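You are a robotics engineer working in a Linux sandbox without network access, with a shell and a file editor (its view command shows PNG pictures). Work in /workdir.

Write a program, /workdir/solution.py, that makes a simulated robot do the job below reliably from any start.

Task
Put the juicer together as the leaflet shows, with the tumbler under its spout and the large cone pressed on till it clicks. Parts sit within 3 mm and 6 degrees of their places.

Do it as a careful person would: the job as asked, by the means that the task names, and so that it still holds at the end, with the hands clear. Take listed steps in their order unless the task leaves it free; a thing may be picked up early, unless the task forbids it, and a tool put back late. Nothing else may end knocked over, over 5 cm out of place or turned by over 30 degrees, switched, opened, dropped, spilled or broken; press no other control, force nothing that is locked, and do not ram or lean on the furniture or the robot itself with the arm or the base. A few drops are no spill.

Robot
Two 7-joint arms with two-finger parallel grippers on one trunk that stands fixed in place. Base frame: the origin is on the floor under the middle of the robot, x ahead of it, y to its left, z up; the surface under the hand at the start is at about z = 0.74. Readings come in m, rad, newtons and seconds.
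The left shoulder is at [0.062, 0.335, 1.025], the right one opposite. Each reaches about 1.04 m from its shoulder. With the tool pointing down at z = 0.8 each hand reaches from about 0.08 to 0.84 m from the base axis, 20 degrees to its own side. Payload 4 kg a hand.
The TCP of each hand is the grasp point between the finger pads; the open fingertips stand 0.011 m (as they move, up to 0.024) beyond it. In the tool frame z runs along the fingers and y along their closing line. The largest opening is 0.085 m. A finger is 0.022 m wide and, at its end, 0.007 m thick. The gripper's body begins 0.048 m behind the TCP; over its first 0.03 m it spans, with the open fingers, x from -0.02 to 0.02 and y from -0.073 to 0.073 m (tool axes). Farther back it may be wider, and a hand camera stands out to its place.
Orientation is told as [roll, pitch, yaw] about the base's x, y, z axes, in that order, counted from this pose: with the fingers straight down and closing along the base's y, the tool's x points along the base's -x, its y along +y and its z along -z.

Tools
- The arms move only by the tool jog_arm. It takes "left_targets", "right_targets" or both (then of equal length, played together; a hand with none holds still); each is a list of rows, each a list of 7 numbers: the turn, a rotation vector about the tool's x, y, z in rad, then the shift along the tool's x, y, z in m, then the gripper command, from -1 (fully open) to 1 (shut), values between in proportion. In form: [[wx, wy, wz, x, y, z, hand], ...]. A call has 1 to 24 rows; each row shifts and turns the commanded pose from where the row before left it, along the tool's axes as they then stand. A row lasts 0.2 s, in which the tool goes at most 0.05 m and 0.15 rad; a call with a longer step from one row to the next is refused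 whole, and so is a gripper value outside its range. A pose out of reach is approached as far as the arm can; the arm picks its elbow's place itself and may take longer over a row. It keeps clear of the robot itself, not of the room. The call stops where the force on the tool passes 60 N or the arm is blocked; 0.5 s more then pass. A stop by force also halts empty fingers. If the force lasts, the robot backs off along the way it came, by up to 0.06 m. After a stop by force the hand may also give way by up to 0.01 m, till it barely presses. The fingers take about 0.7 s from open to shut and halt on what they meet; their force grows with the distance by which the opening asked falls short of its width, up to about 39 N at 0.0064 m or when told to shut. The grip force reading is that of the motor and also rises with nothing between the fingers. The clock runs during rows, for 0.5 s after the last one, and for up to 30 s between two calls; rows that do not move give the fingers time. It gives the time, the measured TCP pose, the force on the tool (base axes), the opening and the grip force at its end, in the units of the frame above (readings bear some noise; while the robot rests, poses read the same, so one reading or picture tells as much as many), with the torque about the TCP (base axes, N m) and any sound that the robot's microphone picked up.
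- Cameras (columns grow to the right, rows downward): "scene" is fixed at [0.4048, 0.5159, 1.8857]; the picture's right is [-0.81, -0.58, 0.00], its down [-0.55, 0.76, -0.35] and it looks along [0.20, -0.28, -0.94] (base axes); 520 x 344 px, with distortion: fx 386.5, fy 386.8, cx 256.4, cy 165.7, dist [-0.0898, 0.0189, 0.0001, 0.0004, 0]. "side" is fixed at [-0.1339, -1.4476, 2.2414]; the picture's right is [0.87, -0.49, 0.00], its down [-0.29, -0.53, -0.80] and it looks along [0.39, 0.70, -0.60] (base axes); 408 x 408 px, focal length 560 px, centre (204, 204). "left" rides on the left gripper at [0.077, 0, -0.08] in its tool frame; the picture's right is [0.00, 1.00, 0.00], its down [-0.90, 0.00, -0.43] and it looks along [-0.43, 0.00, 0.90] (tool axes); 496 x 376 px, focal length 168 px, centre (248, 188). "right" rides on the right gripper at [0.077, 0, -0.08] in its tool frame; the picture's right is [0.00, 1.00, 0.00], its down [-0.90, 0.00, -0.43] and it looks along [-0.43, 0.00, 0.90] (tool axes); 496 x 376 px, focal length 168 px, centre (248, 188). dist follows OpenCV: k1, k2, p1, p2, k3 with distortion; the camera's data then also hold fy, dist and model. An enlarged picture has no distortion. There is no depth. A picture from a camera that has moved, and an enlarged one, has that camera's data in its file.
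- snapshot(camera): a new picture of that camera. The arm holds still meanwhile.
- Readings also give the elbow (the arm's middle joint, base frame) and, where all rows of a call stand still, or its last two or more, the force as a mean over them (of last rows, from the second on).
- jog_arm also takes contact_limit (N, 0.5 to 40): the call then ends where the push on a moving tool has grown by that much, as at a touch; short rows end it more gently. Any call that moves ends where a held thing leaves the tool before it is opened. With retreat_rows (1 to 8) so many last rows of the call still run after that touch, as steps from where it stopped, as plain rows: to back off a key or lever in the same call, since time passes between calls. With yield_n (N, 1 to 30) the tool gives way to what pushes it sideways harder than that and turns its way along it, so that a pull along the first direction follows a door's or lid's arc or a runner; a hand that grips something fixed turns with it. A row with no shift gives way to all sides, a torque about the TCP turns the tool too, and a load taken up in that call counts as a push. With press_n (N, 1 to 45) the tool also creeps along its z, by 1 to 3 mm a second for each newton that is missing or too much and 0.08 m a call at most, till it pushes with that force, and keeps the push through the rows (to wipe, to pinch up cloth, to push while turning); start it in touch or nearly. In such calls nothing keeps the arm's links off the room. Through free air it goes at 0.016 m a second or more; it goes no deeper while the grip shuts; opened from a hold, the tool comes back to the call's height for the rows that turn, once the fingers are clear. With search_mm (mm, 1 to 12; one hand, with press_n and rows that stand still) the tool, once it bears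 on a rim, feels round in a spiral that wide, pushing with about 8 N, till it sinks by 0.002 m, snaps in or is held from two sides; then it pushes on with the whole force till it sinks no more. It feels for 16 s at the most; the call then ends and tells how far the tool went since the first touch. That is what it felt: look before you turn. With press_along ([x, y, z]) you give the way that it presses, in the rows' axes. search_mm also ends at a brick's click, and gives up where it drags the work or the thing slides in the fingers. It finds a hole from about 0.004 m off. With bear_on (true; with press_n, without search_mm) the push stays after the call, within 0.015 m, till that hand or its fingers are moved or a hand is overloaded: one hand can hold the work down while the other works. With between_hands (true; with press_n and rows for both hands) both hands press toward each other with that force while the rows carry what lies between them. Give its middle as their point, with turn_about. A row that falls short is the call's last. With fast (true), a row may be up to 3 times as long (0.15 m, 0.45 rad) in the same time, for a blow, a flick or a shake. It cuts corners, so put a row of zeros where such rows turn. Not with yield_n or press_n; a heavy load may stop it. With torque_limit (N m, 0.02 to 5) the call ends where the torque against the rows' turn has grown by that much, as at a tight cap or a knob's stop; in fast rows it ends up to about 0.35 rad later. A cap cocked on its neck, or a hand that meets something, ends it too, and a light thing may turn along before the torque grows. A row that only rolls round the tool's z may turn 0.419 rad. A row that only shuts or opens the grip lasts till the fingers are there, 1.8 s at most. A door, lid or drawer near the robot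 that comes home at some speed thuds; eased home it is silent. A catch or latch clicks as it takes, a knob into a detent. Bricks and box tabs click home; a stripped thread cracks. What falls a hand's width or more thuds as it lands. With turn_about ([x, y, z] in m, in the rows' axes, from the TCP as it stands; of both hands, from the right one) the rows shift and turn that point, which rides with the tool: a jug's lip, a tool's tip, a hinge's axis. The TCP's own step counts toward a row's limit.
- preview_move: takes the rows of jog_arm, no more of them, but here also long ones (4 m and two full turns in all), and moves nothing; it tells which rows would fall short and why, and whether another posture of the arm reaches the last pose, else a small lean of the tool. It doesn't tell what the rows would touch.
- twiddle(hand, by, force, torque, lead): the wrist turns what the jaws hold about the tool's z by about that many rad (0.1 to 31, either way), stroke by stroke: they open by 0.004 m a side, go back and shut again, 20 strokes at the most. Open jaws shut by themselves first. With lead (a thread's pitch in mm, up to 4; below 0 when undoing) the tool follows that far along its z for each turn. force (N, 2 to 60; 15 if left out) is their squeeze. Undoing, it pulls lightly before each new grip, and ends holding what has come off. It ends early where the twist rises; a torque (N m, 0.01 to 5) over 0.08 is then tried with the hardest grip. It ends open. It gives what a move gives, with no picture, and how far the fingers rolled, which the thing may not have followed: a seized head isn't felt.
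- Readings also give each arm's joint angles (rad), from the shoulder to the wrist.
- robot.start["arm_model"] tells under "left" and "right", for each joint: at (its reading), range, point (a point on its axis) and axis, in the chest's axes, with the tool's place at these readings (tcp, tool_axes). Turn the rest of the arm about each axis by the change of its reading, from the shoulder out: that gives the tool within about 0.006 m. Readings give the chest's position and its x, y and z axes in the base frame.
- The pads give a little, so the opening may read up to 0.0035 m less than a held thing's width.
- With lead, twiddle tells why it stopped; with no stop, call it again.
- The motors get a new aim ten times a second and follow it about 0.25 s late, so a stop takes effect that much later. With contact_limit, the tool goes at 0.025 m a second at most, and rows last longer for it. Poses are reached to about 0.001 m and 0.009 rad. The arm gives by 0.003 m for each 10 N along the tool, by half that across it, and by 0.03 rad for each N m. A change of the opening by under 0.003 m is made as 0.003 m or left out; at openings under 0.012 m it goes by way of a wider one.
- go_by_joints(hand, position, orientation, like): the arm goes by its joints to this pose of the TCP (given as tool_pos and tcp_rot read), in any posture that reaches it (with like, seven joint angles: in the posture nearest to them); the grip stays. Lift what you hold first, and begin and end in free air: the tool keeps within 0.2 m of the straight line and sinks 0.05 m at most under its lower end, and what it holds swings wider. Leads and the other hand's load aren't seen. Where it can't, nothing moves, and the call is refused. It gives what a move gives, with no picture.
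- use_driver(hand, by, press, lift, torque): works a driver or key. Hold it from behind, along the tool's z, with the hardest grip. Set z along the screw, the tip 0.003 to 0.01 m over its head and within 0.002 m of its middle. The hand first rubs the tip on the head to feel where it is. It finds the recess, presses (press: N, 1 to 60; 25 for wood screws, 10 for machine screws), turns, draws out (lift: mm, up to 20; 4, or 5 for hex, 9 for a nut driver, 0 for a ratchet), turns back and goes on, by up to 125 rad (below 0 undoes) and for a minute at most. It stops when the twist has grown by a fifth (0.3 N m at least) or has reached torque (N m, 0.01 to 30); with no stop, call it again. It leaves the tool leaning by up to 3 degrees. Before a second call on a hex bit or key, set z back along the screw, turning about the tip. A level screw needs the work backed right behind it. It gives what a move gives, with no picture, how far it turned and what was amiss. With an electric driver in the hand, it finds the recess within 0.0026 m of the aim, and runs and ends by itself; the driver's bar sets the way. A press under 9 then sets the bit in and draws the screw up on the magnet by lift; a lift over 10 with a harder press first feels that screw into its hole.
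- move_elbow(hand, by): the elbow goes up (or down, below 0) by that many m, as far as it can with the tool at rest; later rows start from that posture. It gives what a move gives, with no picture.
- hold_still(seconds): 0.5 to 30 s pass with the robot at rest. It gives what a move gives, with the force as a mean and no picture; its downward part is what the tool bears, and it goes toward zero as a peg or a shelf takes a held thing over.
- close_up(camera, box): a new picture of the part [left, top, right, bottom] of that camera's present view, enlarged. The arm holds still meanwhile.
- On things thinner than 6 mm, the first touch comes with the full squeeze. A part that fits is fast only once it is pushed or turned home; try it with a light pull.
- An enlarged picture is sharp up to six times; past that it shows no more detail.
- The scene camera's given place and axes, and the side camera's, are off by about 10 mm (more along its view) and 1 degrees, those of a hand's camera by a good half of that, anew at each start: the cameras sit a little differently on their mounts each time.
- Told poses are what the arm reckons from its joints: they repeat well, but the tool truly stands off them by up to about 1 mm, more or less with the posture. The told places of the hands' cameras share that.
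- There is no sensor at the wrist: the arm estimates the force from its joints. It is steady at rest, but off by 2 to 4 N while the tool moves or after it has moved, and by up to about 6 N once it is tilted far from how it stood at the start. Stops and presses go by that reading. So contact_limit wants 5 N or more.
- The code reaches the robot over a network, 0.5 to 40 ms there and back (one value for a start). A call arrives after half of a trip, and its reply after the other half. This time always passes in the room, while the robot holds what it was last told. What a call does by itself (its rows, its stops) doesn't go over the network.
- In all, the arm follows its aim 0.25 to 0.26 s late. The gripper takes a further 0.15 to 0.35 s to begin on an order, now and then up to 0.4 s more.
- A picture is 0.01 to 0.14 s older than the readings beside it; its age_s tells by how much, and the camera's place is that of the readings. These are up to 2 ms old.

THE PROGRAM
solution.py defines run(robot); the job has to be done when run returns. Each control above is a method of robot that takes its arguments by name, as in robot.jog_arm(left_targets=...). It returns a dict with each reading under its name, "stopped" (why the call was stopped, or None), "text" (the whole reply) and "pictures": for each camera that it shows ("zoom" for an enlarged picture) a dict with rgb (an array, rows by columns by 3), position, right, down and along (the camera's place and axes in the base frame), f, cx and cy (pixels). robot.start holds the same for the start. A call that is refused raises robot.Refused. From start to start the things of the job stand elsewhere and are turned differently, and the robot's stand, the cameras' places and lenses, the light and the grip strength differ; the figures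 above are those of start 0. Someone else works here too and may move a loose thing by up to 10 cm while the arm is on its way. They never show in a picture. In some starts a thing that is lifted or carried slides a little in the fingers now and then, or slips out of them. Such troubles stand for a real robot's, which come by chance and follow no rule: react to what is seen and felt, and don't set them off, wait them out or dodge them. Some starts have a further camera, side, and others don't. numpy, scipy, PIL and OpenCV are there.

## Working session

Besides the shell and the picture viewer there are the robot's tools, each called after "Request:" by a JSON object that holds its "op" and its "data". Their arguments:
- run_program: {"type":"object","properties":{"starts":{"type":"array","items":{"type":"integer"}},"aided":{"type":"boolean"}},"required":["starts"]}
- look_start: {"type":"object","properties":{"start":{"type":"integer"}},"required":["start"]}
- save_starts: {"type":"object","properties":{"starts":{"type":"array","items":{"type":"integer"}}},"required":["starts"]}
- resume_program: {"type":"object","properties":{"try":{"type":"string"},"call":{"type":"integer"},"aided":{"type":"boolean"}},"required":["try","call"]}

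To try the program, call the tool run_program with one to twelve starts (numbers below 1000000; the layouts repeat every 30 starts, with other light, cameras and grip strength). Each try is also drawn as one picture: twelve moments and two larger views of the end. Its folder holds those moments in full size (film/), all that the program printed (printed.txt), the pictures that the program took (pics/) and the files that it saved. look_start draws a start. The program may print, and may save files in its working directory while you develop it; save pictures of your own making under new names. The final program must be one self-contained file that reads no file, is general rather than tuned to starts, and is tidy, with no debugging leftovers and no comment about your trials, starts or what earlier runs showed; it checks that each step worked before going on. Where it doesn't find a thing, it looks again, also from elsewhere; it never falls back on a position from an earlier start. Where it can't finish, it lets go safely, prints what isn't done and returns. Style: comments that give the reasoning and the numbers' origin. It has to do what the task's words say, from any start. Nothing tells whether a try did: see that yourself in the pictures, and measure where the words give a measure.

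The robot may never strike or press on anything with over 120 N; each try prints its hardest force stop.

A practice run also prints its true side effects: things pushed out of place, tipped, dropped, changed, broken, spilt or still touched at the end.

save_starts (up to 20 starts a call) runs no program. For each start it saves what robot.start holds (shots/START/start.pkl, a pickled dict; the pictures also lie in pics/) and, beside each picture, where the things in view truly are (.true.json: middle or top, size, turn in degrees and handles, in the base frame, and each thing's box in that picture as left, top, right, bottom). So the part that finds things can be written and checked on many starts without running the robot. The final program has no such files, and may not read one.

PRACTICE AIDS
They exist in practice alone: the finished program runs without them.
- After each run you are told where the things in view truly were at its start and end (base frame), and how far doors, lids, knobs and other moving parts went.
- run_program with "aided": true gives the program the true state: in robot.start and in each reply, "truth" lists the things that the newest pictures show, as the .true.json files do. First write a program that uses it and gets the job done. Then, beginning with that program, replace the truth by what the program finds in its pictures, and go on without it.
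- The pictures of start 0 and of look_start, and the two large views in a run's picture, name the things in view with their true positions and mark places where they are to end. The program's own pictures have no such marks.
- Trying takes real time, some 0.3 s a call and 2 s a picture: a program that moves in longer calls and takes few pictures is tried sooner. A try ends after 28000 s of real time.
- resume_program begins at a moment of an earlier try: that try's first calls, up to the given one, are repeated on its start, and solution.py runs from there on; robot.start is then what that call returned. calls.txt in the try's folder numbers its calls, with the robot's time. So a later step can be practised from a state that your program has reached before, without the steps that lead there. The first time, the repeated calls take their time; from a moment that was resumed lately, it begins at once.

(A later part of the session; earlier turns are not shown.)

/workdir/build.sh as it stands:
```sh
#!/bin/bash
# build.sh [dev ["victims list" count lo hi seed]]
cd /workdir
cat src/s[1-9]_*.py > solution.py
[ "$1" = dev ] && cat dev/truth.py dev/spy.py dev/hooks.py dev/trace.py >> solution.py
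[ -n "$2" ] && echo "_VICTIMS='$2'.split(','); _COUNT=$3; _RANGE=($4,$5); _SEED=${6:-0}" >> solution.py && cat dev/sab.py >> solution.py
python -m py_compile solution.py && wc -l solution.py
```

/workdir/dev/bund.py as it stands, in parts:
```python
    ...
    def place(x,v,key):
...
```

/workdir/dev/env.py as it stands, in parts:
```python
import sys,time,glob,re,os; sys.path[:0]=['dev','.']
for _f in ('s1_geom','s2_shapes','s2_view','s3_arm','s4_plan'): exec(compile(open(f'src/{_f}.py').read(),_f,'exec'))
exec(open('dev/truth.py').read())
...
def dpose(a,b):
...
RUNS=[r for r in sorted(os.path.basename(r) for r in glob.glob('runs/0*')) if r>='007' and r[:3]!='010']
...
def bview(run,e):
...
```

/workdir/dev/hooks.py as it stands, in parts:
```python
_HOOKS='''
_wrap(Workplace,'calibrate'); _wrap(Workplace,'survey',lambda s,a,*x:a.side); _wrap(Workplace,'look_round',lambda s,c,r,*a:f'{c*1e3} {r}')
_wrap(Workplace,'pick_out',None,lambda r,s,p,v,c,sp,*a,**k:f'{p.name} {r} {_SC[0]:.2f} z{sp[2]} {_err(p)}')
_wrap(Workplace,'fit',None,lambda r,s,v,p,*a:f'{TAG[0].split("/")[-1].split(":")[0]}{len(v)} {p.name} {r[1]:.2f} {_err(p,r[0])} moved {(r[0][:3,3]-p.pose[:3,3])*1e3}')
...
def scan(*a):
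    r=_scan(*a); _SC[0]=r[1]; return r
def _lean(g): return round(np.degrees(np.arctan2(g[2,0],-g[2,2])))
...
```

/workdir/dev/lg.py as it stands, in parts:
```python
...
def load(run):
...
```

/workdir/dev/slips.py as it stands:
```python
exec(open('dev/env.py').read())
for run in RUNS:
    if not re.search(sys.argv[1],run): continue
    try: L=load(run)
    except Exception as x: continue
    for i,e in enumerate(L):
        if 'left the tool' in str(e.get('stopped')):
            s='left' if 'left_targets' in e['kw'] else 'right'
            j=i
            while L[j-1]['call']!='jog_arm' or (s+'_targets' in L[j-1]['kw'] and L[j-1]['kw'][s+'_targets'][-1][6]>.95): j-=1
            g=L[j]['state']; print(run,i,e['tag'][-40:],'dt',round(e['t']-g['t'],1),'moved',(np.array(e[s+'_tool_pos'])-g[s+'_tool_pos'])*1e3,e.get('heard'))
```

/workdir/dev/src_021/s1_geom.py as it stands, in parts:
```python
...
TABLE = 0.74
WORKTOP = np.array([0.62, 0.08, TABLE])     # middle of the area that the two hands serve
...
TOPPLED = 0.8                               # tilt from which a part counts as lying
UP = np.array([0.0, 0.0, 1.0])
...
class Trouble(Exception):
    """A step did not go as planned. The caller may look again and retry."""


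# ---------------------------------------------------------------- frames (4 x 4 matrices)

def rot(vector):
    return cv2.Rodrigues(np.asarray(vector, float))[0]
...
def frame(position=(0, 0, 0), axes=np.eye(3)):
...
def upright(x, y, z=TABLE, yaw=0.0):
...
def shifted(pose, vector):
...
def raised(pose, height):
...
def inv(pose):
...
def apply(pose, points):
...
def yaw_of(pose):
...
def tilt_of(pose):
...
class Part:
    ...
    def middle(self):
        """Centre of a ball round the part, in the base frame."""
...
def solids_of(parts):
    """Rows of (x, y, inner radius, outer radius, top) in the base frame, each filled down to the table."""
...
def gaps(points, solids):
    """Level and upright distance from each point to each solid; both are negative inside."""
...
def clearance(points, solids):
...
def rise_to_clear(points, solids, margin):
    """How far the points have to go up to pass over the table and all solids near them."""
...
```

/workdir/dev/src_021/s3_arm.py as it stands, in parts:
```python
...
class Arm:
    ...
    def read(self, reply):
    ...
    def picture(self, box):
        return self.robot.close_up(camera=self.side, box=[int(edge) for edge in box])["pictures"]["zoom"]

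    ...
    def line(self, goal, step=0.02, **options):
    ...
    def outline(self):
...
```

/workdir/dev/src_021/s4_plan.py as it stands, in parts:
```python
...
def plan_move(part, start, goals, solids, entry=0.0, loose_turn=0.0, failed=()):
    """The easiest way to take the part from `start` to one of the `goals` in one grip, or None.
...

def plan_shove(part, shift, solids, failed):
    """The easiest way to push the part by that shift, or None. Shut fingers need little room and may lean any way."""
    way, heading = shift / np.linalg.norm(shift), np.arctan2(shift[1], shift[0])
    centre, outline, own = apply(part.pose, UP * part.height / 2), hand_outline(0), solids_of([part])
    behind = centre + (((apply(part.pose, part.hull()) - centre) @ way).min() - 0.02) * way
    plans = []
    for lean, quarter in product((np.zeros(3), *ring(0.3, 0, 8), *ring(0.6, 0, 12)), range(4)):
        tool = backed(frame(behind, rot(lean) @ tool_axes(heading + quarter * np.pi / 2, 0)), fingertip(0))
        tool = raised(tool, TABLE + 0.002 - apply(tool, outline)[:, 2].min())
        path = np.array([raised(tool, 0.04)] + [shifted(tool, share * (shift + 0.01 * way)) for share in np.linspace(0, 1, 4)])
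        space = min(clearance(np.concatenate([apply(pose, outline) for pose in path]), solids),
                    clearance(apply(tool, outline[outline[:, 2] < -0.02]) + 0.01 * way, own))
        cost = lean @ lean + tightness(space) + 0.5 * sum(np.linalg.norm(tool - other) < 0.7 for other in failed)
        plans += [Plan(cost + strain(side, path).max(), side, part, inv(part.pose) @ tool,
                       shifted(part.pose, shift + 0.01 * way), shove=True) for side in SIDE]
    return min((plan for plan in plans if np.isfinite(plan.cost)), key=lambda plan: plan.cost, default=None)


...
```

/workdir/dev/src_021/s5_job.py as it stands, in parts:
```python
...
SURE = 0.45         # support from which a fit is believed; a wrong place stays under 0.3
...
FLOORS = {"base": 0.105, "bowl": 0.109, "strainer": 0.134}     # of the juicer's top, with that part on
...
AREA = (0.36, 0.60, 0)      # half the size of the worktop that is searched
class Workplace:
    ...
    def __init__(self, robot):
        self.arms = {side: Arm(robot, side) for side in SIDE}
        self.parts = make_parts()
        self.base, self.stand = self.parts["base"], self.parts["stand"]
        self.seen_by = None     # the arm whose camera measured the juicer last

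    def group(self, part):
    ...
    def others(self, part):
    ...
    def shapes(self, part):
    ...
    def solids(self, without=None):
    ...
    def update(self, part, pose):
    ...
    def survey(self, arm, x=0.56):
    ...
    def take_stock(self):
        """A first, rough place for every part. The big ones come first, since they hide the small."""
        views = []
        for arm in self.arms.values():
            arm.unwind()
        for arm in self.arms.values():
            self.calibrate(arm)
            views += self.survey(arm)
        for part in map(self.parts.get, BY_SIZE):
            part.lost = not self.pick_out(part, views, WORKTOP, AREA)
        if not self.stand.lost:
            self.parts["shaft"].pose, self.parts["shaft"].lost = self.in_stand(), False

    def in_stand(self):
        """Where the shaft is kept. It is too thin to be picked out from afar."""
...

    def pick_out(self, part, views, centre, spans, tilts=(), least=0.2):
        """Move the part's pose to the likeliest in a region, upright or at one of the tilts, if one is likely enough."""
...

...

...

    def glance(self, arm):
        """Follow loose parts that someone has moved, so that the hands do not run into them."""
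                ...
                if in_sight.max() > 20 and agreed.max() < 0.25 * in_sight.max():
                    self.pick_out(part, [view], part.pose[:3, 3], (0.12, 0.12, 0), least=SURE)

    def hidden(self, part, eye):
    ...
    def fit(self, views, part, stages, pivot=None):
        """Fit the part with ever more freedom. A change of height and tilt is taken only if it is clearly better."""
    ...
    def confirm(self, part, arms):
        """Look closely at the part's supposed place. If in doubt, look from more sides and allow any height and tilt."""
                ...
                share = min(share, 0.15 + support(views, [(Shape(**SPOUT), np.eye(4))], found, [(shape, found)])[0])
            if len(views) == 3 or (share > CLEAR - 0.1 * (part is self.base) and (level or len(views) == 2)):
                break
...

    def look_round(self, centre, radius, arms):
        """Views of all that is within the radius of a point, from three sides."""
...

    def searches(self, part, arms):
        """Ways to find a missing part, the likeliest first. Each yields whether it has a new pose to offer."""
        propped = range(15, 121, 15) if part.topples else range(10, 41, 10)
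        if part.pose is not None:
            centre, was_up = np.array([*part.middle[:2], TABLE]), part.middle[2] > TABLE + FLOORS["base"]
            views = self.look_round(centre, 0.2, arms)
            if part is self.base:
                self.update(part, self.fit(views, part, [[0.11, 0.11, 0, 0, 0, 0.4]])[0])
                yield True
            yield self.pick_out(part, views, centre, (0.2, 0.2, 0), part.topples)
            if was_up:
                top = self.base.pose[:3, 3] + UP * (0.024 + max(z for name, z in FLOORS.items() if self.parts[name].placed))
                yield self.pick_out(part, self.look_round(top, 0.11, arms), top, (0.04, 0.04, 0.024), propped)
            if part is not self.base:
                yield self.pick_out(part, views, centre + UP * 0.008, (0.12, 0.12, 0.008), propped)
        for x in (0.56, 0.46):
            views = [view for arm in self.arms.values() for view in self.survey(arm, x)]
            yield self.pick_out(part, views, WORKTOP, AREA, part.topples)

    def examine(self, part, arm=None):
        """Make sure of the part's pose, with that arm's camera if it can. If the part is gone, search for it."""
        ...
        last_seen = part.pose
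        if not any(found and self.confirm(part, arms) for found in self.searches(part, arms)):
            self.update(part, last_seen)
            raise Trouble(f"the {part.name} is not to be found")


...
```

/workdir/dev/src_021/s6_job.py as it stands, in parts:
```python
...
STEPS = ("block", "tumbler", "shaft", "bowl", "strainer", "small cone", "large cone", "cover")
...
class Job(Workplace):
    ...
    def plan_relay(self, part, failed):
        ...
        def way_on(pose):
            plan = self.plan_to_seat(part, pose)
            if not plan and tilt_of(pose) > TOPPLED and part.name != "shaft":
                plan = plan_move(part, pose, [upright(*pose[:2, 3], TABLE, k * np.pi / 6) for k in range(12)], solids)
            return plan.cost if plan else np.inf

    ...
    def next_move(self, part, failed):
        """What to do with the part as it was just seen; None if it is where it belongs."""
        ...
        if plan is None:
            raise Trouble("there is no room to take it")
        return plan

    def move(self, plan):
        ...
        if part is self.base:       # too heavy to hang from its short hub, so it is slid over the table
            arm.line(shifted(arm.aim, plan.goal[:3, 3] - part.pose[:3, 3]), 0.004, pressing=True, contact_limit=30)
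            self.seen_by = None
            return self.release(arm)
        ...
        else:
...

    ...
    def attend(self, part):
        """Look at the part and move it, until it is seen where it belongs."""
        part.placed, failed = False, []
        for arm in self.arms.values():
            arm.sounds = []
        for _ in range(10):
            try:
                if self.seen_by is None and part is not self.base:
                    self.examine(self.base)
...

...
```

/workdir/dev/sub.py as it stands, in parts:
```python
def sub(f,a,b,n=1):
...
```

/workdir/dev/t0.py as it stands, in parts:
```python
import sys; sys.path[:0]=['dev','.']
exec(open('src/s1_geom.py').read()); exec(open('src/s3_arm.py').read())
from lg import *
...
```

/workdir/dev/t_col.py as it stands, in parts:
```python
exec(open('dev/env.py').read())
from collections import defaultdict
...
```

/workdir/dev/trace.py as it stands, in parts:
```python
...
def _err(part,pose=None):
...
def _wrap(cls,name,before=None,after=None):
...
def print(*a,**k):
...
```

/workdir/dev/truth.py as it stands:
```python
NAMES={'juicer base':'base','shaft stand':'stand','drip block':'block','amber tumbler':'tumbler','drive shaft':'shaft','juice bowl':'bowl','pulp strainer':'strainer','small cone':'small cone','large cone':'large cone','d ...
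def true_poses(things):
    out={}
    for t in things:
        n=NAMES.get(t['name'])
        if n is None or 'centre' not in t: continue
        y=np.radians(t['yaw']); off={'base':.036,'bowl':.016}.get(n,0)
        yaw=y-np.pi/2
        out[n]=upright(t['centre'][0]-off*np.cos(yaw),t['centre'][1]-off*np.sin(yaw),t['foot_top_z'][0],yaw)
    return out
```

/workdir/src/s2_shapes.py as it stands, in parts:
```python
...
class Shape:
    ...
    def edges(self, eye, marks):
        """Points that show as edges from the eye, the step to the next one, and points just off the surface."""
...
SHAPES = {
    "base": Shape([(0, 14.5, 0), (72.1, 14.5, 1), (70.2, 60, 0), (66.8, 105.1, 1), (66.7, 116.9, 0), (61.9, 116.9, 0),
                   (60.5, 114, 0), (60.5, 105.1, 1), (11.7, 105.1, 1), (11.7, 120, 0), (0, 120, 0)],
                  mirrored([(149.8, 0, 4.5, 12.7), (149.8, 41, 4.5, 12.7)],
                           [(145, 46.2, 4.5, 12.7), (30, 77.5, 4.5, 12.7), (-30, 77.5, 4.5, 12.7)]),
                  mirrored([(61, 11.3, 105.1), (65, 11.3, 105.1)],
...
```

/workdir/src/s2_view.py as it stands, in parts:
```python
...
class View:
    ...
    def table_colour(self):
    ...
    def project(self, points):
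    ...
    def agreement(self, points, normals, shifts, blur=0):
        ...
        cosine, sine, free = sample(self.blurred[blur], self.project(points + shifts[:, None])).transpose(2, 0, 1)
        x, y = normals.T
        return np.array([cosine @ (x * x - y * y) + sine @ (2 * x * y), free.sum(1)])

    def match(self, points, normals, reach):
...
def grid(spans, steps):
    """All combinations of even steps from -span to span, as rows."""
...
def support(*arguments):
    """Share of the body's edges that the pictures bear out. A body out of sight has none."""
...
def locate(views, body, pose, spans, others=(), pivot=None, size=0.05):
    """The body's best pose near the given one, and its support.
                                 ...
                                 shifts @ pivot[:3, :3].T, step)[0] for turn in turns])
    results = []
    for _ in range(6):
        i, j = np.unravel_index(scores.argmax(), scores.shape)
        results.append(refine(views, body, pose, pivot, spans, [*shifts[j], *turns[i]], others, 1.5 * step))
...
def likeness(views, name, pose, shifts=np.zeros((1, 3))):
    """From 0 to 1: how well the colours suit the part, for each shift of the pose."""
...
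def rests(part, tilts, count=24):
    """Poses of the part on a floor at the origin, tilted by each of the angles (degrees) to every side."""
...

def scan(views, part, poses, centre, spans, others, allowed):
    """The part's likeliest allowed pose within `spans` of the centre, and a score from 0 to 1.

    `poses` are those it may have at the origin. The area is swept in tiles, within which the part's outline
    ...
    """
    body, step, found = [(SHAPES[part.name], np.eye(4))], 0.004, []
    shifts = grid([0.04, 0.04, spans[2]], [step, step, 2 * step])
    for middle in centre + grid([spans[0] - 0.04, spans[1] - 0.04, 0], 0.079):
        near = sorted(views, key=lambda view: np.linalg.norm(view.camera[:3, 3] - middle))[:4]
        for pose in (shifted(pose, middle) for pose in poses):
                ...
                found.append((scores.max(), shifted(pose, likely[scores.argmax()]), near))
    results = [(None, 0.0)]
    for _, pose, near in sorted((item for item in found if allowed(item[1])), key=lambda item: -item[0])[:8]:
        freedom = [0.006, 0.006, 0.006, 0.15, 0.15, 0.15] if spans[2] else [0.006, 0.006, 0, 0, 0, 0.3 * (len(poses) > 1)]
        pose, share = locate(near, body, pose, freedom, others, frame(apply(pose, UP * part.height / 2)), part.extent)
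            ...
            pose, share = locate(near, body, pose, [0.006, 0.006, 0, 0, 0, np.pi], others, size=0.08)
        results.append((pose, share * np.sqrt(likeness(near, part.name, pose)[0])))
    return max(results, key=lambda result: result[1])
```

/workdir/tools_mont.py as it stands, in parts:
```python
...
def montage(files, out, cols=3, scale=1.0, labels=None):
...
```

```bash
cd /workdir && cat > /tmp/e5.py <<'EOF'
exec(open('dev/sub.py').read())
f='src/s2_view.py'
sub(f,'''        x, y = normals.T
        return np.array([cosine @ (x * x - y * y) + sine @ (2 * x * y), free.sum(1)])
''','''        # Edges in a rare direction count more; else any straight line would pass for the shaft, ends or no ends.
        weights = (normals @ np.linalg.inv(normals.T @ normals + (0.1 * len(normals) + 1) * np.eye(2)) * normals).sum(1)
        weights *= len(normals) / max(weights.sum(), 1e-9)
        x, y = normals.T
        return np.array([cosine * (x * x - y * y) + sine * (2 * x * y), free]) @ weights
''')
sub(f,'''    """The part's likeliest allowed pose within `spans` of the centre, and a score from 0 to 1.
''','''    """The part's likeliest allowed poses within `spans` of the centre, as (score from 0 to 1, pose), the best first.
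''')
sub(f,'''    results = [(None, 0.0)]
    for _, pose, near in sorted((item for item in found if allowed(item[1])), key=lambda item: -item[0])[:8]:
''','''    results = []
    for _, pose, near in leaders([item for item in found if allowed(item[1])], part, 4)[:12]:
''')
sub(f,'''        results.append((pose, share * np.sqrt(likeness(near, part.name, pose)[0])))
    return max(results, key=lambda result: result[1])
''','''        results.append((share * np.sqrt(likeness(near, part.name, pose)[0]), pose))
    return leaders(results, part, 1)


def leaders(items, part, count):
    """Items (score, pose, ...) by falling score, with no more than `count` of them at one place."""
    items = sorted(items, key=lambda item: -item[0])[:200]
    places = np.array([apply(item[1], UP * part.height / 2) for item in items])
    return [item for i, item in enumerate(items) if (np.linalg.norm(places[:i] - places[i], axis=1) < 0.02).sum() < count]
''')
f='src/s5_job.py'
s=open(f).read(); a=s.index('    def pick_out'); b=s.index('    def glance')
s=s[:a]+'''    def candidates(self, part, views, centre, spans, tilts=(), least=0.2):
        """Up to three likely poses of the part in a region, upright or at one of the tilts."""
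        taken = solids_of(other for other in self.others(part) if other.name != "shaft") * [1, 1, 0, 1, 1]

        def allowed(pose):
            return spans[2] or gaps(apply(pose, [UP * part.height / 2]), taken)[0].min(initial=1) > 0.3 * part.radius

        poses = rests(part, [0], 12 if part.faces else 1)[:6] + rests(part, tilts)
        found = scan(views, part, poses, centre, spans, self.shapes(part), allowed)
        return [pose for score, pose in found[:3] if score > max(least, 0.75 * found[0][0])]

'''+s[b:]
a=s.index('    def searches'); b=s.index('    def examine')
s=s[:a]+'''    def searches(self, part, arms):
        """Poses to try for a missing part: near where it was, on the juicer, propped on something, anywhere."""
        propped = range(15, 121, 15) if part.topples else (10, 20, 30, 45, 60, 75)
        if part.pose is not None:
            centre, was_up = np.array([*part.middle[:2], TABLE]), part.middle[2] > TABLE + FLOORS["base"]
            views = self.look_round(centre, 0.2, arms)
            if part is self.base and views:
                yield self.fit(views, part, [[0.11, 0.11, 0, 0, 0, 0.4]])[0]
            yield from self.candidates(part, views, centre, (0.2, 0.2, 0), part.topples)
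            if was_up:
                top = self.base.pose[:3, 3] + UP * (0.024 + max(z for name, z in FLOORS.items() if self.parts[name].placed))
                yield from self.candidates(part, self.look_round(top, 0.11, arms), top, (0.04, 0.04, 0.024), propped)
            if part is not self.base:
                yield from self.candidates(part, views, centre + UP * 0.008, (0.12, 0.12, 0.008), propped)
        for x in (0.56, 0.46):
            views = [view for arm in self.arms.values() for view in self.survey(arm, x)]
            yield from self.candidates(part, views, WORKTOP, AREA, part.topples)

'''+s[b:]
open(f,'w').write(s)
sub(f,'''            part.lost = not self.pick_out(part, views, WORKTOP, AREA)
''','''            for pose in self.candidates(part, views, WORKTOP, AREA)[:1]:
                part.pose, part.lost = pose, False
''')
sub(f,'''                    self.pick_out(part, [view], part.pose[:3, 3], (0.12, 0.12, 0), least=SURE)
''','''                    for pose in self.candidates(part, [view], part.pose[:3, 3], (0.12, 0.12, 0), least=SURE)[:1]:
                        part.pose = pose
''')
sub(f,'''        if not any(found and self.confirm(part, arms) for found in self.searches(part, arms)):
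            self.update(part, last_seen)
            raise Trouble(f"the {part.name} is not to be found")
''','''        for pose in self.searches(part, arms):
            self.update(part, pose)
            if self.confirm(part, arms):
                return
        self.update(part, last_seen)
        raise DeadEnd(f"the {part.name} is not to be found")
''')
sub(f,"            if len(views) == 3 or (share","            if len(views) == 3 or (len(views) == 2 and share < 0.25) or (share")
sub('src/s1_geom.py','''and retry."""
''','''and retry."""


class DeadEnd(Trouble):
    """All that could be tried for a step was tried."""
''')
f='src/s6_job.py'
sub(f,'raise Trouble("there is no room to take it")','raise DeadEnd("there is no room to take it")')
sub(f,'''        for _ in range(10):
            try:
''','''        while rounds < 10:
            rounds += 1
            try:
''')
sub(f,"part.placed, failed = False, []","part.placed, failed, rounds = False, [], 0")
sub(f,'''                self.seen_by = None
                for arm''','''                rounds += 3 * isinstance(trouble, DeadEnd)
                self.seen_by = None
                for arm''')
sub(f,'''            if not plan and tilt_of(pose) > TOPPLED and part.name != "shaft":
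                plan = plan_move(part, pose, [upright(*pose[:2, 3], TABLE, k * np.pi / 6) for k in range(12)], solids)
''','''            if not plan and tilt_of(pose) > TOPPLED:
                spot = self.in_stand()[:3, 3] if part.name == "shaft" else (*pose[:2, 3], TABLE)
                plan = plan_move(part, pose, [upright(*spot, k * np.pi / 6) for k in range(12)], solids)
''')
sub(f,'''            arm.line(shifted(arm.aim, plan.goal[:3, 3] - part.pose[:3, 3]), 0.004, pressing=True, contact_limit=30)
''','''            arm.line(shifted(arm.aim, overshot((plan.goal - part.pose)[:3, 3])), 0.004, pressing=True, contact_limit=30)
''')
f='src/s4_plan.py'
sub(f,'''def plan_shove(''','''def overshot(shift):
    """A hand that pushes or drags has to go a centimetre farther than the part."""
    return shift * (1 + 0.01 / np.linalg.norm(shift))


def plan_shove(''')
sub(f,"share * (shift + 0.01 * way))","share * overshot(shift))")
sub(f,"shifted(part.pose, shift + 0.01 * way)","shifted(part.pose, overshot(shift))")
f='dev/hooks.py'
sub(f,"""_wrap(Workplace,'pick_out',None,lambda r,s,p,v,c,sp,*a,**k:f'{p.name} {r} {_SC[0]:.2f} z{sp[2]} {_err(p)}')""","""_wrap(Workplace,'candidates',None,lambda r,s,p,v,c,sp,*a,**k:f'{p.name} {len(r)} {_SC[0]} z{sp[2]} {_err(p,r[0]) if r else None}')""")
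sub(f,"_SC[0]=r[1]","_SC[0]='/'.join(f'{x[0]:.2f}'[1:] for x in r[:2])")
sub('dev/sum.py',"'pick_out'","'candidates'")
EOF
python /tmp/e5.py && ./build.sh && cat > dev/replay.py <<'EOF'
# helpers to rebuild a Job from a logged call
exec(open('dev/env.py').read())
import types
for _f in ('s5_job','s6_job'): exec(compile(open(f'src/{_f}.py').read(),_f,'exec'))
class Rep:
    def __init__(s,run):
        s.run=run; s.L=load(run); s.G={e['kw']['camera']:bview(run,e).table_colour() for e in s.L if e['call']=='close_up' and 'calibrate' in e['tag'] and e['kw']['box'][0]<5}
    def views(s,a,b,pat=''):
        vs=[bview(s.run,e) for e in s.L[a:b+1] if e['call']=='close_up' and re.search(pat,e['tag'])]
        for v in vs: v.grey=s.G[v.side]
        return vs
    def job(s,n,current):
        e=next(e for e in s.L[n:] if 'belief' in e); J=Job(types.SimpleNamespace(start=s.L[0]))
        for m,p in e['belief'].items(): J.parts[m].pose=p; J.parts[m].lost=p is None; J.parts[m].placed=m in ('base',*STEPS[:STEPS.index(current)])
        return J
    def true(s,n,name):
        return next(t for e in s.L[n:] for t in e.get('truth') or [] if e['pics'] and NAMES.get(t['name'])==name)
EOF
cat > dev/t_s.py <<'EOF'
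exec(open('dev/replay.py').read())
_scan=scan
def scan(*a):
    r=_scan(*a); t=TR[0]; print('   ',a[4],' '.join(f"{s:.2f}:{np.linalg.norm(apply(p,UP*a[1].height/2)-t['centre'])*1e3:.0f}/{np.degrees(tilt_of(p)):.0f}" for s,p in r[:5]),f'{time.time()-t0:.0f}s',flush=True); return r
TR=[0]
for run in [r for r in RUNS if re.search(sys.argv[1],r)]:
  for l in open(f'runs/{run}/trace.txt'):
    m=re.search(r'^ *(\d+) .*dropping (.*) at',l)
    if m and re.search(sys.argv[2],m[2]):
        R=Rep(run); n=int(m[1])+3; name=m[2]; vs=R.views(n,n+32,'examine:'+name+'/look_round')
        if not vs: continue
        J=R.job(vs[0].e['n'],name); p=J.parts[name]; TR[0]=R.true(vs[0].e['n'],name); print(run,name,TR[0]['tilt'],TR[0]['foot_top_z'][0]); c=np.array([*p.middle[:2],TABLE]); t0=time.time()
        if TR[0]['foot_top_z'][0]>.8: J.candidates(p,vs[3:6],J.base.pose[:3,3]+UP*(.024+max(z for k,z in FLOORS.items() if J.parts[k].placed)),(.04,.04,.024),range(15,121,15) if p.topples else (10,20,30,45,60,75)); continue
        J.candidates(p,vs[:3],c,(.2,.2,0),p.topples)
        if TR[0]['foot_top_z'][0]>.75 or 9<TR[0]['tilt']<80: J.candidates(p,vs[:3],c+UP*.008,(.12,.12,.008),range(15,121,15) if p.topples else (10,20,30,45,60,75))
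EOF
python dev/t_s.py 021 shaft > /tmp/a.txt & python dev/t_s.py 019 shaft; python dev/t_s.py 021_start39 bowl; wait; cat /tmp/a.txt
```

```text
1582 solution.py
019_start17 shaft 0 0.74
    (0.2, 0.2, 0) 0.41:193/90 0.36:184/0 0.21:189/90 0.19:69/90 0.08:202/90 15s
019_start3 shaft 76 0.842
    (0.04, 0.04, 0.024) 0.66:1/105 0.32:21/103 0.25:27/96 0.24:107/77 51s
019_start6 shaft 90 0.737
    (0.2, 0.2, 0) 0.56:0/90 0.21:156/0 0.14:165/90 0.09:172/90 22s
021_start39 bowl 74 0.692
    (0.2, 0.2, 0) 0.09:254/0 0.09:367/0 0.07:309/0 0.07:303/0 0.05:108/0 27s
    (0.12, 0.12, 0.008) 0.49:15/75 0.29:109/72 0.26:124/84 0.16:96/33 0.16:97/34 88s
021_start32 shaft 0 0.74
    (0.2, 0.2, 0) 0.46:1/0 0.18:165/90 0.14:219/90 0.13:190/90 0.11:197/90 18s
021_start35 shaft 90 0.737
    (0.2, 0.2, 0) 0.42:1/90 0.38:132/90 0.27:193/90 0.19:180/90 0.14:204/90 17s
021_start38 shaft 0 0.74
    (0.2, 0.2, 0) 0.33:200/0 0.30:197/90 0.30:159/90 0.29:38/90 0.21:245/90 18s
021_start39 shaft 0 0.74
    (0.2, 0.2, 0) 0.42:1/0 0.42:268/90 0.20:36/90 17s
021_start40 shaft 0 0.845
    (0.04, 0.04, 0.024) 0.35:73/93 0.26:110/111 0.20:51/94 0.19:56/92 45s
021_start49 shaft 0 0.754
    (0.2, 0.2, 0) 0.43:217/90 0.32:176/90 0.31:264/90 0.20:184/90 15s
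    (0.12, 0.12, 0.008) 0.42:94/91 0.33:60/70 0.27:44/111 0.27:111/97 81s
```

```bash
cd /workdir && cat > dev/t_s2.py <<'EOF'
exec(open('dev/replay.py').read())
ims=[]
for run,n,k in (('021_start38',168,0),('021_start49',132,0),('021_start40',None,3),('019_start17',None,0)):
    n=n or int(next(l for l in open(f'runs/{run}/trace.txt') if 'dropping shaft' in l).split()[0])+3
    R=Rep(run); vs=R.views(n,n+32,'examine:shaft/look_round')[k:k+3]; J=R.job(vs[0].e['n'],'shaft'); p=J.parts['shaft']; T=true_poses([R.true(vs[0].e['n'],'shaft')])['shaft']; O=J.shapes(p)
    q,sh=locate(vs,one('shaft'),T,[.006,.006,0,0,0,.3],O,frame(apply(T,UP*.033)),p.extent)
    print(run,round(sh,2),dpose(T,q)[:3],[(round(float(support([v],one('shaft'),q,O)[0]),2),round(float(support([v],one('shaft'),q,O,np.zeros((1,3)),.004)[0]),2),round(float(likeness([v],'shaft',q)[0]),2),len(v.edges(one('shaft'),q,O)[0])) for v in vs])
    for v in vs:
        u=v.project(apply(T,UP*.033)); ims.append(cv2.resize(cv2.getRectSubPix(v.rgb,(90,90),tuple(u)),None,fx=2,fy=2,interpolation=cv2.INTER_CUBIC))
montage(ims,'v/a.png',6,1,['']*12)
EOF
python dev/t_s2.py
```

```text
021_start38 0.42 [-0.1 -0.1  0.0] [(0.18, 0.09, 0.92, 41), (0.34, 0.18, 0.92, 80), (0.43, 0.23, 0.92, 95)]
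021_start49 0.59 [ 0.7 -0.1  0.0] [(0.4, 0.24, 0.92, 40), (0.51, 0.28, 0.92, 102), (0.6, 0.32, 0.92, 102)]
021_start40 0.64 [ 0.3 -0.0  0.0] [(0.63, 0.27, 0.9, 113), (0.57, 0.2, 0.92, 156), (0.63, 0.23, 0.8, 163)]
019_start17 0.42 [0.1 0.1 0.0] [(0.24, 0.13, 0.92, 41), (0.39, 0.23, 0.92, 96), (0.4, 0.24, 0.92, 94)]
```

View /workdir/v/a.png

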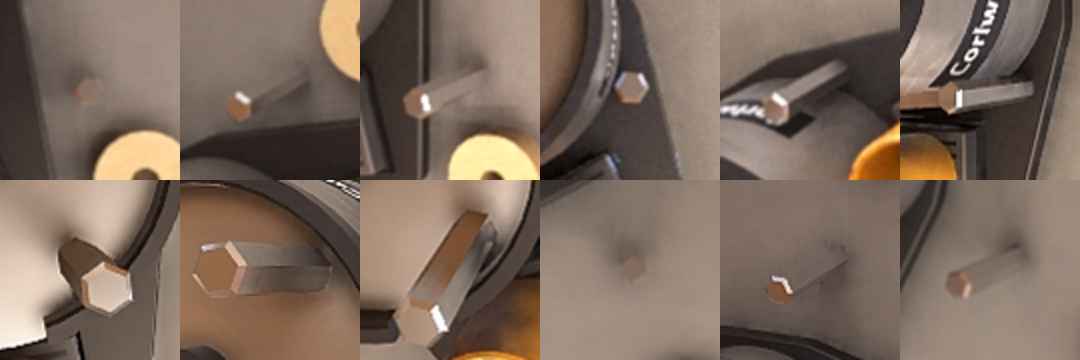

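```bash
cd /workdir && cat > /tmp/e6.py <<'EOF'
exec(open('dev/sub.py').read())
f='src/s2_view.py'
sub(f,"def scan(views, part, poses, centre, spans, others, allowed):","def scan(views, part, poses, centre, spans, others, allowed, step):")
sub(f,"body, step, found = [(SHAPES[part.name], np.eye(4))], 0.004, []","body, found = [(SHAPES[part.name], np.eye(4))], []")
sub(f,"part, 4)[:12]","part, 4)[:10]")
f='src/s5_job.py'
sub(f,'''        poses = rests(part, [0], 12 if part.faces else 1)[:6] + rests(part, tilts)
        found = scan(views, part, poses, centre, spans, self.shapes(part), allowed)
''','''        standing = rests(part, [0], 12)[:12 // part.fits if part.faces else 1]
        found = leaders([item for poses, step in ((standing, min(0.004, part.radius / 3.5)), (rests(part, tilts), 0.004))
                         for item in scan(views, part, poses, centre, spans, self.shapes(part), allowed, step)], part, 1)
''')
EOF
python /tmp/e6.py; sed -i 's/r\[:5\]/r[:2]/' dev/t_s.py; python dev/t_s.py 021_start[34][89] shaft > /tmp/a.txt & python dev/t_s.py '019_start17|021_start40' shaft; wait; cat /tmp/a.txt; python dev/sum.py 021_start46 40 | cut -c1-120 | sed -n 5,34p
```

```text
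019_start17 shaft 0 0.74
    (0.2, 0.2, 0) 0.43:0/0 0.40:200/0 6s
    (0.2, 0.2, 0) 0.41:193/90 0.21:189/90 17s
021_start40 shaft 0 0.845
    (0.04, 0.04, 0.024) 0.23:40/13 0.16:35/12 4s
    (0.04, 0.04, 0.024) 0.35:73/93 0.26:110/111 42s
021_start38 shaft 0 0.74
    (0.2, 0.2, 0) 0.43:0/0 0.29:200/0 5s
    (0.2, 0.2, 0) 0.30:197/90 0.30:159/90 17s
021_start39 shaft 0 0.74
    (0.2, 0.2, 0) 0.41:1/0 0.19:140/0 6s
    (0.2, 0.2, 0) 0.42:268/90 0.20:36/90 22s
021_start49 shaft 0 0.754
    (0.2, 0.2, 0) 0.37:174/0 0.28:247/0 7s
    (0.2, 0.2, 0) 0.43:217/90 0.32:176/90 19s
    (0.12, 0.12, 0.008) 0.55:1/0 0.28:99/2 31s
    (0.12, 0.12, 0.008) 0.39:94/87 0.27:44/111 88s
   59 [block] look_round [536.9 252.7 740.0] 0.2
   116 [tumbler] STOP! dropping tumbler at [135.2 -9.1 44.3]
   119 [tumbler] STOP! lies TRUE rel [134.8 -7.5 30.0] yaw 170 tilt 0
   119 [tumbler] TROUBLE in seat it slipped out of the fingers
   124 [tumbler] look_round [516.8 15.6 740.0] 0.2
   136 [tumbler] misfit 8.19 TRUE rel [134.8 -7.5 30.0] yaw 170 tilt 0
   193 [shaft] STOP stopped in row 12 (left hand): the held thing left the tool; the commanded pose is now the meas
   193 [shaft] TROUBLE in seat it slipped out of the fingers
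   198 [shaft] look_round [560.2 -63.2 740.0] 0.2
   209 confirm1 shaft 0.07 tilt 0.0/90 err [112.9 167.0 27.0] yaw 6.7
   212 confirm2 shaft 0.13 tilt 9.9/90 err [116.6 175.5 27.7] yaw -24.9
   212 [shaft] survey left
   218 [shaft] survey right
   229 confirm1 shaft 0.38 tilt 90.0/90 err [269.6 201.4 0.0] yaw -15.4
   229 [shaft] survey left
   235 [shaft] survey right
   244 confirm1 shaft 0.28 tilt 0.0/90 err [ 335.2 -419.5 27.0] yaw 29.5
   246 confirm2 shaft 0.31 tilt 0.0/90 err [ 335.5 -417.7 27.0] yaw -21.4
   249 confirm3 shaft 0.27 tilt 0.0/90 err [ 335.4 -417.8 27.0] yaw -20.9
   249 [shaft] TROUBLE in examine the shaft is not to be found
   252 [shaft] look_round [560.2 -63.2 740.0] 0.2
   280 [shaft] HEARD thud
   280 [shaft] STOP stopped in row 7 (left hand): the held thing left the tool; the commanded pose is now the measu
   280 [shaft] TROUBLE in seat it slipped out of the fingers
   285 [shaft] look_round [576.6 -67.6 740.0] 0.2
   298 [shaft] plan_relay None
   298 [shaft] plan_nudge None
   298 [shaft] plan_room left cost 0.1 lean 10 goal [671.8 10.6 740.0] tilt 0
   323 [shaft] plan_relay None
   323 [shaft] plan_nudge None
```

```bash
cd /workdir && python dev/slips.py '^021' | cut -c1-200; python dev/calls.py 021_start46 187 193 | cut -c1-210;  python dev/calls.py 021_start46 275 280 | cut -c1-210; awk '$1>=186 && $1<=193 || $1>=252&&$1<=298' runs/021_start46/trace.txt | grep "fit\|take\|pick" | sed 's/  */ /g' | cut -c1-130
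```

```text
021_start32 62 ock/seat:block/work_in:block/lower:block dt 9.7 moved [107.0  95.8  27.1] None
021_start33 217 /attend:strainer/seat:strainer dt 4.8 moved [ 0.8  0.2 89.3] None
021_start46 54 /attend:block/seat:block dt 6.1 moved [122.5 -58.4  12.1] None
021_start46 193 /attend:shaft/seat:shaft dt 6.9 moved [163.6 110.7  56.8] None
021_start46 280 /attend:shaft/seat:shaft dt 6.3 moved [ 13.4  15.2 137.5] thud
187 385.6 jog l 1 sum [-1.9  0.0  0.7] [-0.0 -0.1  0.1] pos [ 395.0 -167.7  820.1] rot [-0.1 10.2 96.9] F [-1.3 -1.8  1.3] gap 0.0255 {}   
188 387.2 jog l 5 sum [ 0.0  0.0 20.0] [-0.0 -0.0  0.0] pos [ 395.3 -171.1  800.2] rot [ 0.0 10.2 96.9] F [-0.1 -2.2  1.2] gap 0.0255 {'contact_limit': 10}   
189 close_up /attend:shaft/take:shaft/measure:shaft
190 388.8 jog l 1 sum [0.0 0.0 0.0] [0.0 0.0 0.0] pos [ 395.2 -171.2  800.2] rot [-0.1 10.2 96.4] F [ 0.7 -1.6  1.2] gap 0.012 {}   
191 390.5 jog l 6 sum [  5.2   0.0 -29.5] [-0.0 -0.0  0.0] pos [ 394.7 -171.3  830.4] rot [ 0.0 10.2 96.4] F [-1.2 -0.2 -1.3] gap 0.012 {}   
192 close_up /attend:shaft/check_hold:shaft
193 394.1 jog l 20 sum [ -62.8 -304.2 -113.1] [  4.4   0.2 -24.2] pos [558.9 -60.4 857.0] rot [ -0.1  10.4 114.6] F [-1.2 -0.3 -0.2] gap 0.0 {} stopped in row 12 (left hand): the held thing left the tool; the c
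275 671.0 jog l 6 sum [ 0.0 -0.0 20.0] [-0.0  0.0 -0.0] pos [543.8 -86.6 765.0] rot [   0.3   40.1 -162.9] F [-2.1 -3.5  2.1] gap 0.026 {'contact_limit': 10}   
276 close_up /attend:shaft/take:shaft/measure:shaft
277 672.6 jog l 1 sum [0.0 0.0 0.0] [0.0 0.0 0.0] pos [544.1 -85.5 765.5] rot [   0.1   40.2 -162.8] F [-0.7 -2.3  3.0] gap 0.0136 {}   
278 674.3 jog l 6 sum [ 19.3   0.0 -23.0] [-0.0 -0.0 -0.0] pos [544.2 -85.5 793.4] rot [   0.0   40.2 -162.9] F [ 0.8 -1.2 -3.5] gap 0.0136 {}   
279 close_up /attend:shaft/check_hold:shaft
280 677.3 jog l 22 sum [ 207.7   24.2 -104.5] [ -5.8 -64.7 -91.3] pos [557.2 -71.4 902.5] rot [  11.9   32.3 -150.8] F [-0.1 -1.7 -2.4] gap 0.0 {} stopped in row 7 (left hand): the held thing left the tool; the
 189 387.2 fit measure1 shaft 0.79 tilt 0.0/0 err [-0.3 -0.2 0.0] yaw -0.2 moved [ 0.0 -0.1 0.0]
 190 388.8 take gap 12.0
 192 390.5 fit check_hold1 shaft 0.58 tilt 0.1/0 err [-0.0 -0.3 0.2] yaw 0.8 moved [-0.1 0.1 0.0]
 252 607.3 fit confirm1 base 0.78 tilt 0.0/0 err [ 0.4 -0.5 0.0] yaw -0.5 moved [ 0.4 -0.3 0.0]
 258 618.8 pick_out shaft True 0.46 z0 tilt 90.0/90 err [-0.1 -0.3 0.0] yaw 30.0
 260 637.2 fit confirm1 shaft 0.56 tilt 90.0/90 err [ 0.3 -0.7 0.0] yaw 29.7 moved [ 0.4 -0.6 0.0]
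 262 639.7 fit confirm2 shaft 0.66 tilt 90.0/90 err [-0.8 -0.3 0.0] yaw 29.8 moved [-0.7 -0.2 0.0]
 265 651.2 fit confirm3 shaft 0.68 tilt 90.0/90 err [ 0.0 -0.2 0.0] yaw 29.9 moved [0.1 0.1 0.0]
 265 651.2 misfit 16.50 
 267 657.3 fit confirm1 base 0.76 tilt 0.0/0 err [-0.3 -0.2 -0.0] yaw -0.2 moved [-0.8 0.4 0.0]
 267 657.3 take left lean -50/40
 271 667.0 fit measure1 shaft 0.65 tilt 90.0/90 err [ 0.1 -0.3 0.0] yaw 29.9 moved [ 0.1 -0.1 0.0]
 276 671.0 fit measure1 shaft 0.73 tilt 90.0/90 err [-0.2 -0.3 0.0] yaw 29.9 moved [-0.3 -0.0 0.0]
 277 672.6 take gap 13.6
 279 674.3 fit check_hold1 shaft 0.67 tilt 90.0/90 err [-0.7 -0.2 -0.1] yaw 29.8 moved [ 0.5 -0.2 0.0]
 285 684.4 fit confirm1 base 0.74 tilt 0.0/0 err [-0.2 -0.5 0.0] yaw -0.3 moved [ 0.1 -0.3 0.0]
 293 699.1 pick_out shaft True 0.61 z0 tilt 90.0/90 err [ 0.4 -0.2 0.0] yaw -29.4
 295 716.9 fit confirm1 shaft 0.69 tilt 90.0/90 err [-0.1 -0.6 0.0] yaw -29.4 moved [-0.5 -0.4 0.0]
 298 727.3 fit confirm2 shaft 0.75 tilt 90.0/90 err [-0.0 -0.6 0.0] yaw -29.3 moved [-0.5 -0.5 0.0]
 298 727.3 misfit 26.61 
 298 727.3 take left lean 10/10
```

```bash
cd /workdir && cat > /tmp/e7.py <<'EOF'
exec(open('dev/sub.py').read())
f='src/s2_view.py'
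sub(f,'''    shifts = grid([0.04, 0.04, spans[2]], [step, step, 2 * step])
    for middle in centre + grid([spans[0] - 0.04, spans[1] - 0.04, 0], 0.079):
''','''    counts = np.maximum(1, np.ceil(np.divide(spans, 0.041))).astype(int)
    shifts = grid(spans / counts, [step, step, 2 * step])
    for tile in np.ndindex(*counts):
        middle = centre + (2 * np.array(tile) + 1 - counts) * spans / counts
''')
sub('src/s5_job.py',"top, (0.04, 0.04, 0.024)","top, (0.056, 0.056, 0.024)")
sub('dev/t_s.py',"(.04,.04,.024)","(.056,.056,.024)")
f='src/s4_plan.py'
s=open(f).read(); a=s.index('        tool = raised(tool, TABLE + 0.002'); b=s.index('        cost = lean @ lean')
s=s[:a]+'''        swept = np.concatenate([apply(tool, outline) + share * overshot(shift) for share in np.linspace(0, 1, 5)])
        rise = rise_to_clear(swept, solids[solids[:, 4] < TABLE + 0.015], 0.003)      # over the table or the base's foot
        if rise > 0.005:
            continue
        tool = raised(tool, rise)
        path = np.array([raised(tool, 0.04), tool, shifted(tool, overshot(shift))])
        space = min(clearance(swept + UP * rise, solids), clearance(apply(tool, outline[outline[:, 2] < -0.02]) + 0.01 * way, own))
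'''+s[b:]
open(f,'w').write(s)
EOF
python /tmp/e7.py; ./build.sh; python dev/t_s.py '021_start40' shaft & cat > /tmp/t.py <<'EOF'
exec(open('dev/replay.py').read())
for run,n,name in (('021_start46',299,'shaft'),('021_start39',209,'shaft'),('019_start3',None,'shaft'),('018_start14',None,'shaft')):
    n=n or int(next(l for l in open(f'runs/{run}/trace.txt') if 'no room' in l).split()[0])+1
    R=Rep(run); J=R.job(n,name); p=J.parts[name]; F=[]; print(run,apply(inv(J.base.pose),p.middle)*1e3,np.degrees([tilt_of(p.pose),yaw_of(inv(J.base.pose)@p.pose)]))
    for k in range(5):
        try: pl=J.next_move(p,F)
        except Trouble: print('  none'); break
        print('  ',pl.part.name,pl.shove,pl.side,round(pl.cost,1),(pl.goal-pl.part.pose)[:3,3]*1e3,round(np.degrees(tilt_of(pl.goal)))); F.append(pl.part.pose@pl.grasp); J.update(pl.part,pl.goal)
        if pl.seat is not None: break
EOF
python /tmp/t.py; wait
```

```text
1588 solution.py
021_start46 [108.4  84.0   6.0] [  90.0 -104.1]
   base False left 0.1 [20.0  0.0  0.0] 0
   shaft False left 4.5 [ 14.8 -23.9   0.0] 90
   shaft False left 3.8 [143.2 104.1  99.0] 0
021_start39 [115.2  20.9  12.3] [90.0 89.1]
   base False left 0.0 [-60.0 100.0   0.0] 0
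   shaft False right 5.0 [  67.8 -165.6   -8.3] 0
   shaft False left 0.1 [-45.2 285.6 101.0] 0
019_start3 [ 36.0  26.6 119.2] [74.8 99.3]
   base False left 0.6 [-80.0 100.0   0.0] 0
   shaft False left 2.5 [-77.9 121.8  -5.6] 0
018_start14 [123.1  83.5   6.0] [90.0 75.2]
   shaft False right 5.7 [-151.7  -81.6   -2.0] 0
   shaft False left 0.2 [236.2 179.8 101.0] 0
021_start40 shaft 0 0.845
    (0.056, 0.056, 0.024) 0.61:0/0 0.17:53/14 12s
    (0.056, 0.056, 0.024) 0.37:71/92 0.28:103/86 65s
```

```bash
cd /workdir && cp -r src dev/src_022; ./build.sh dev
```

```text
1699 solution.py
```

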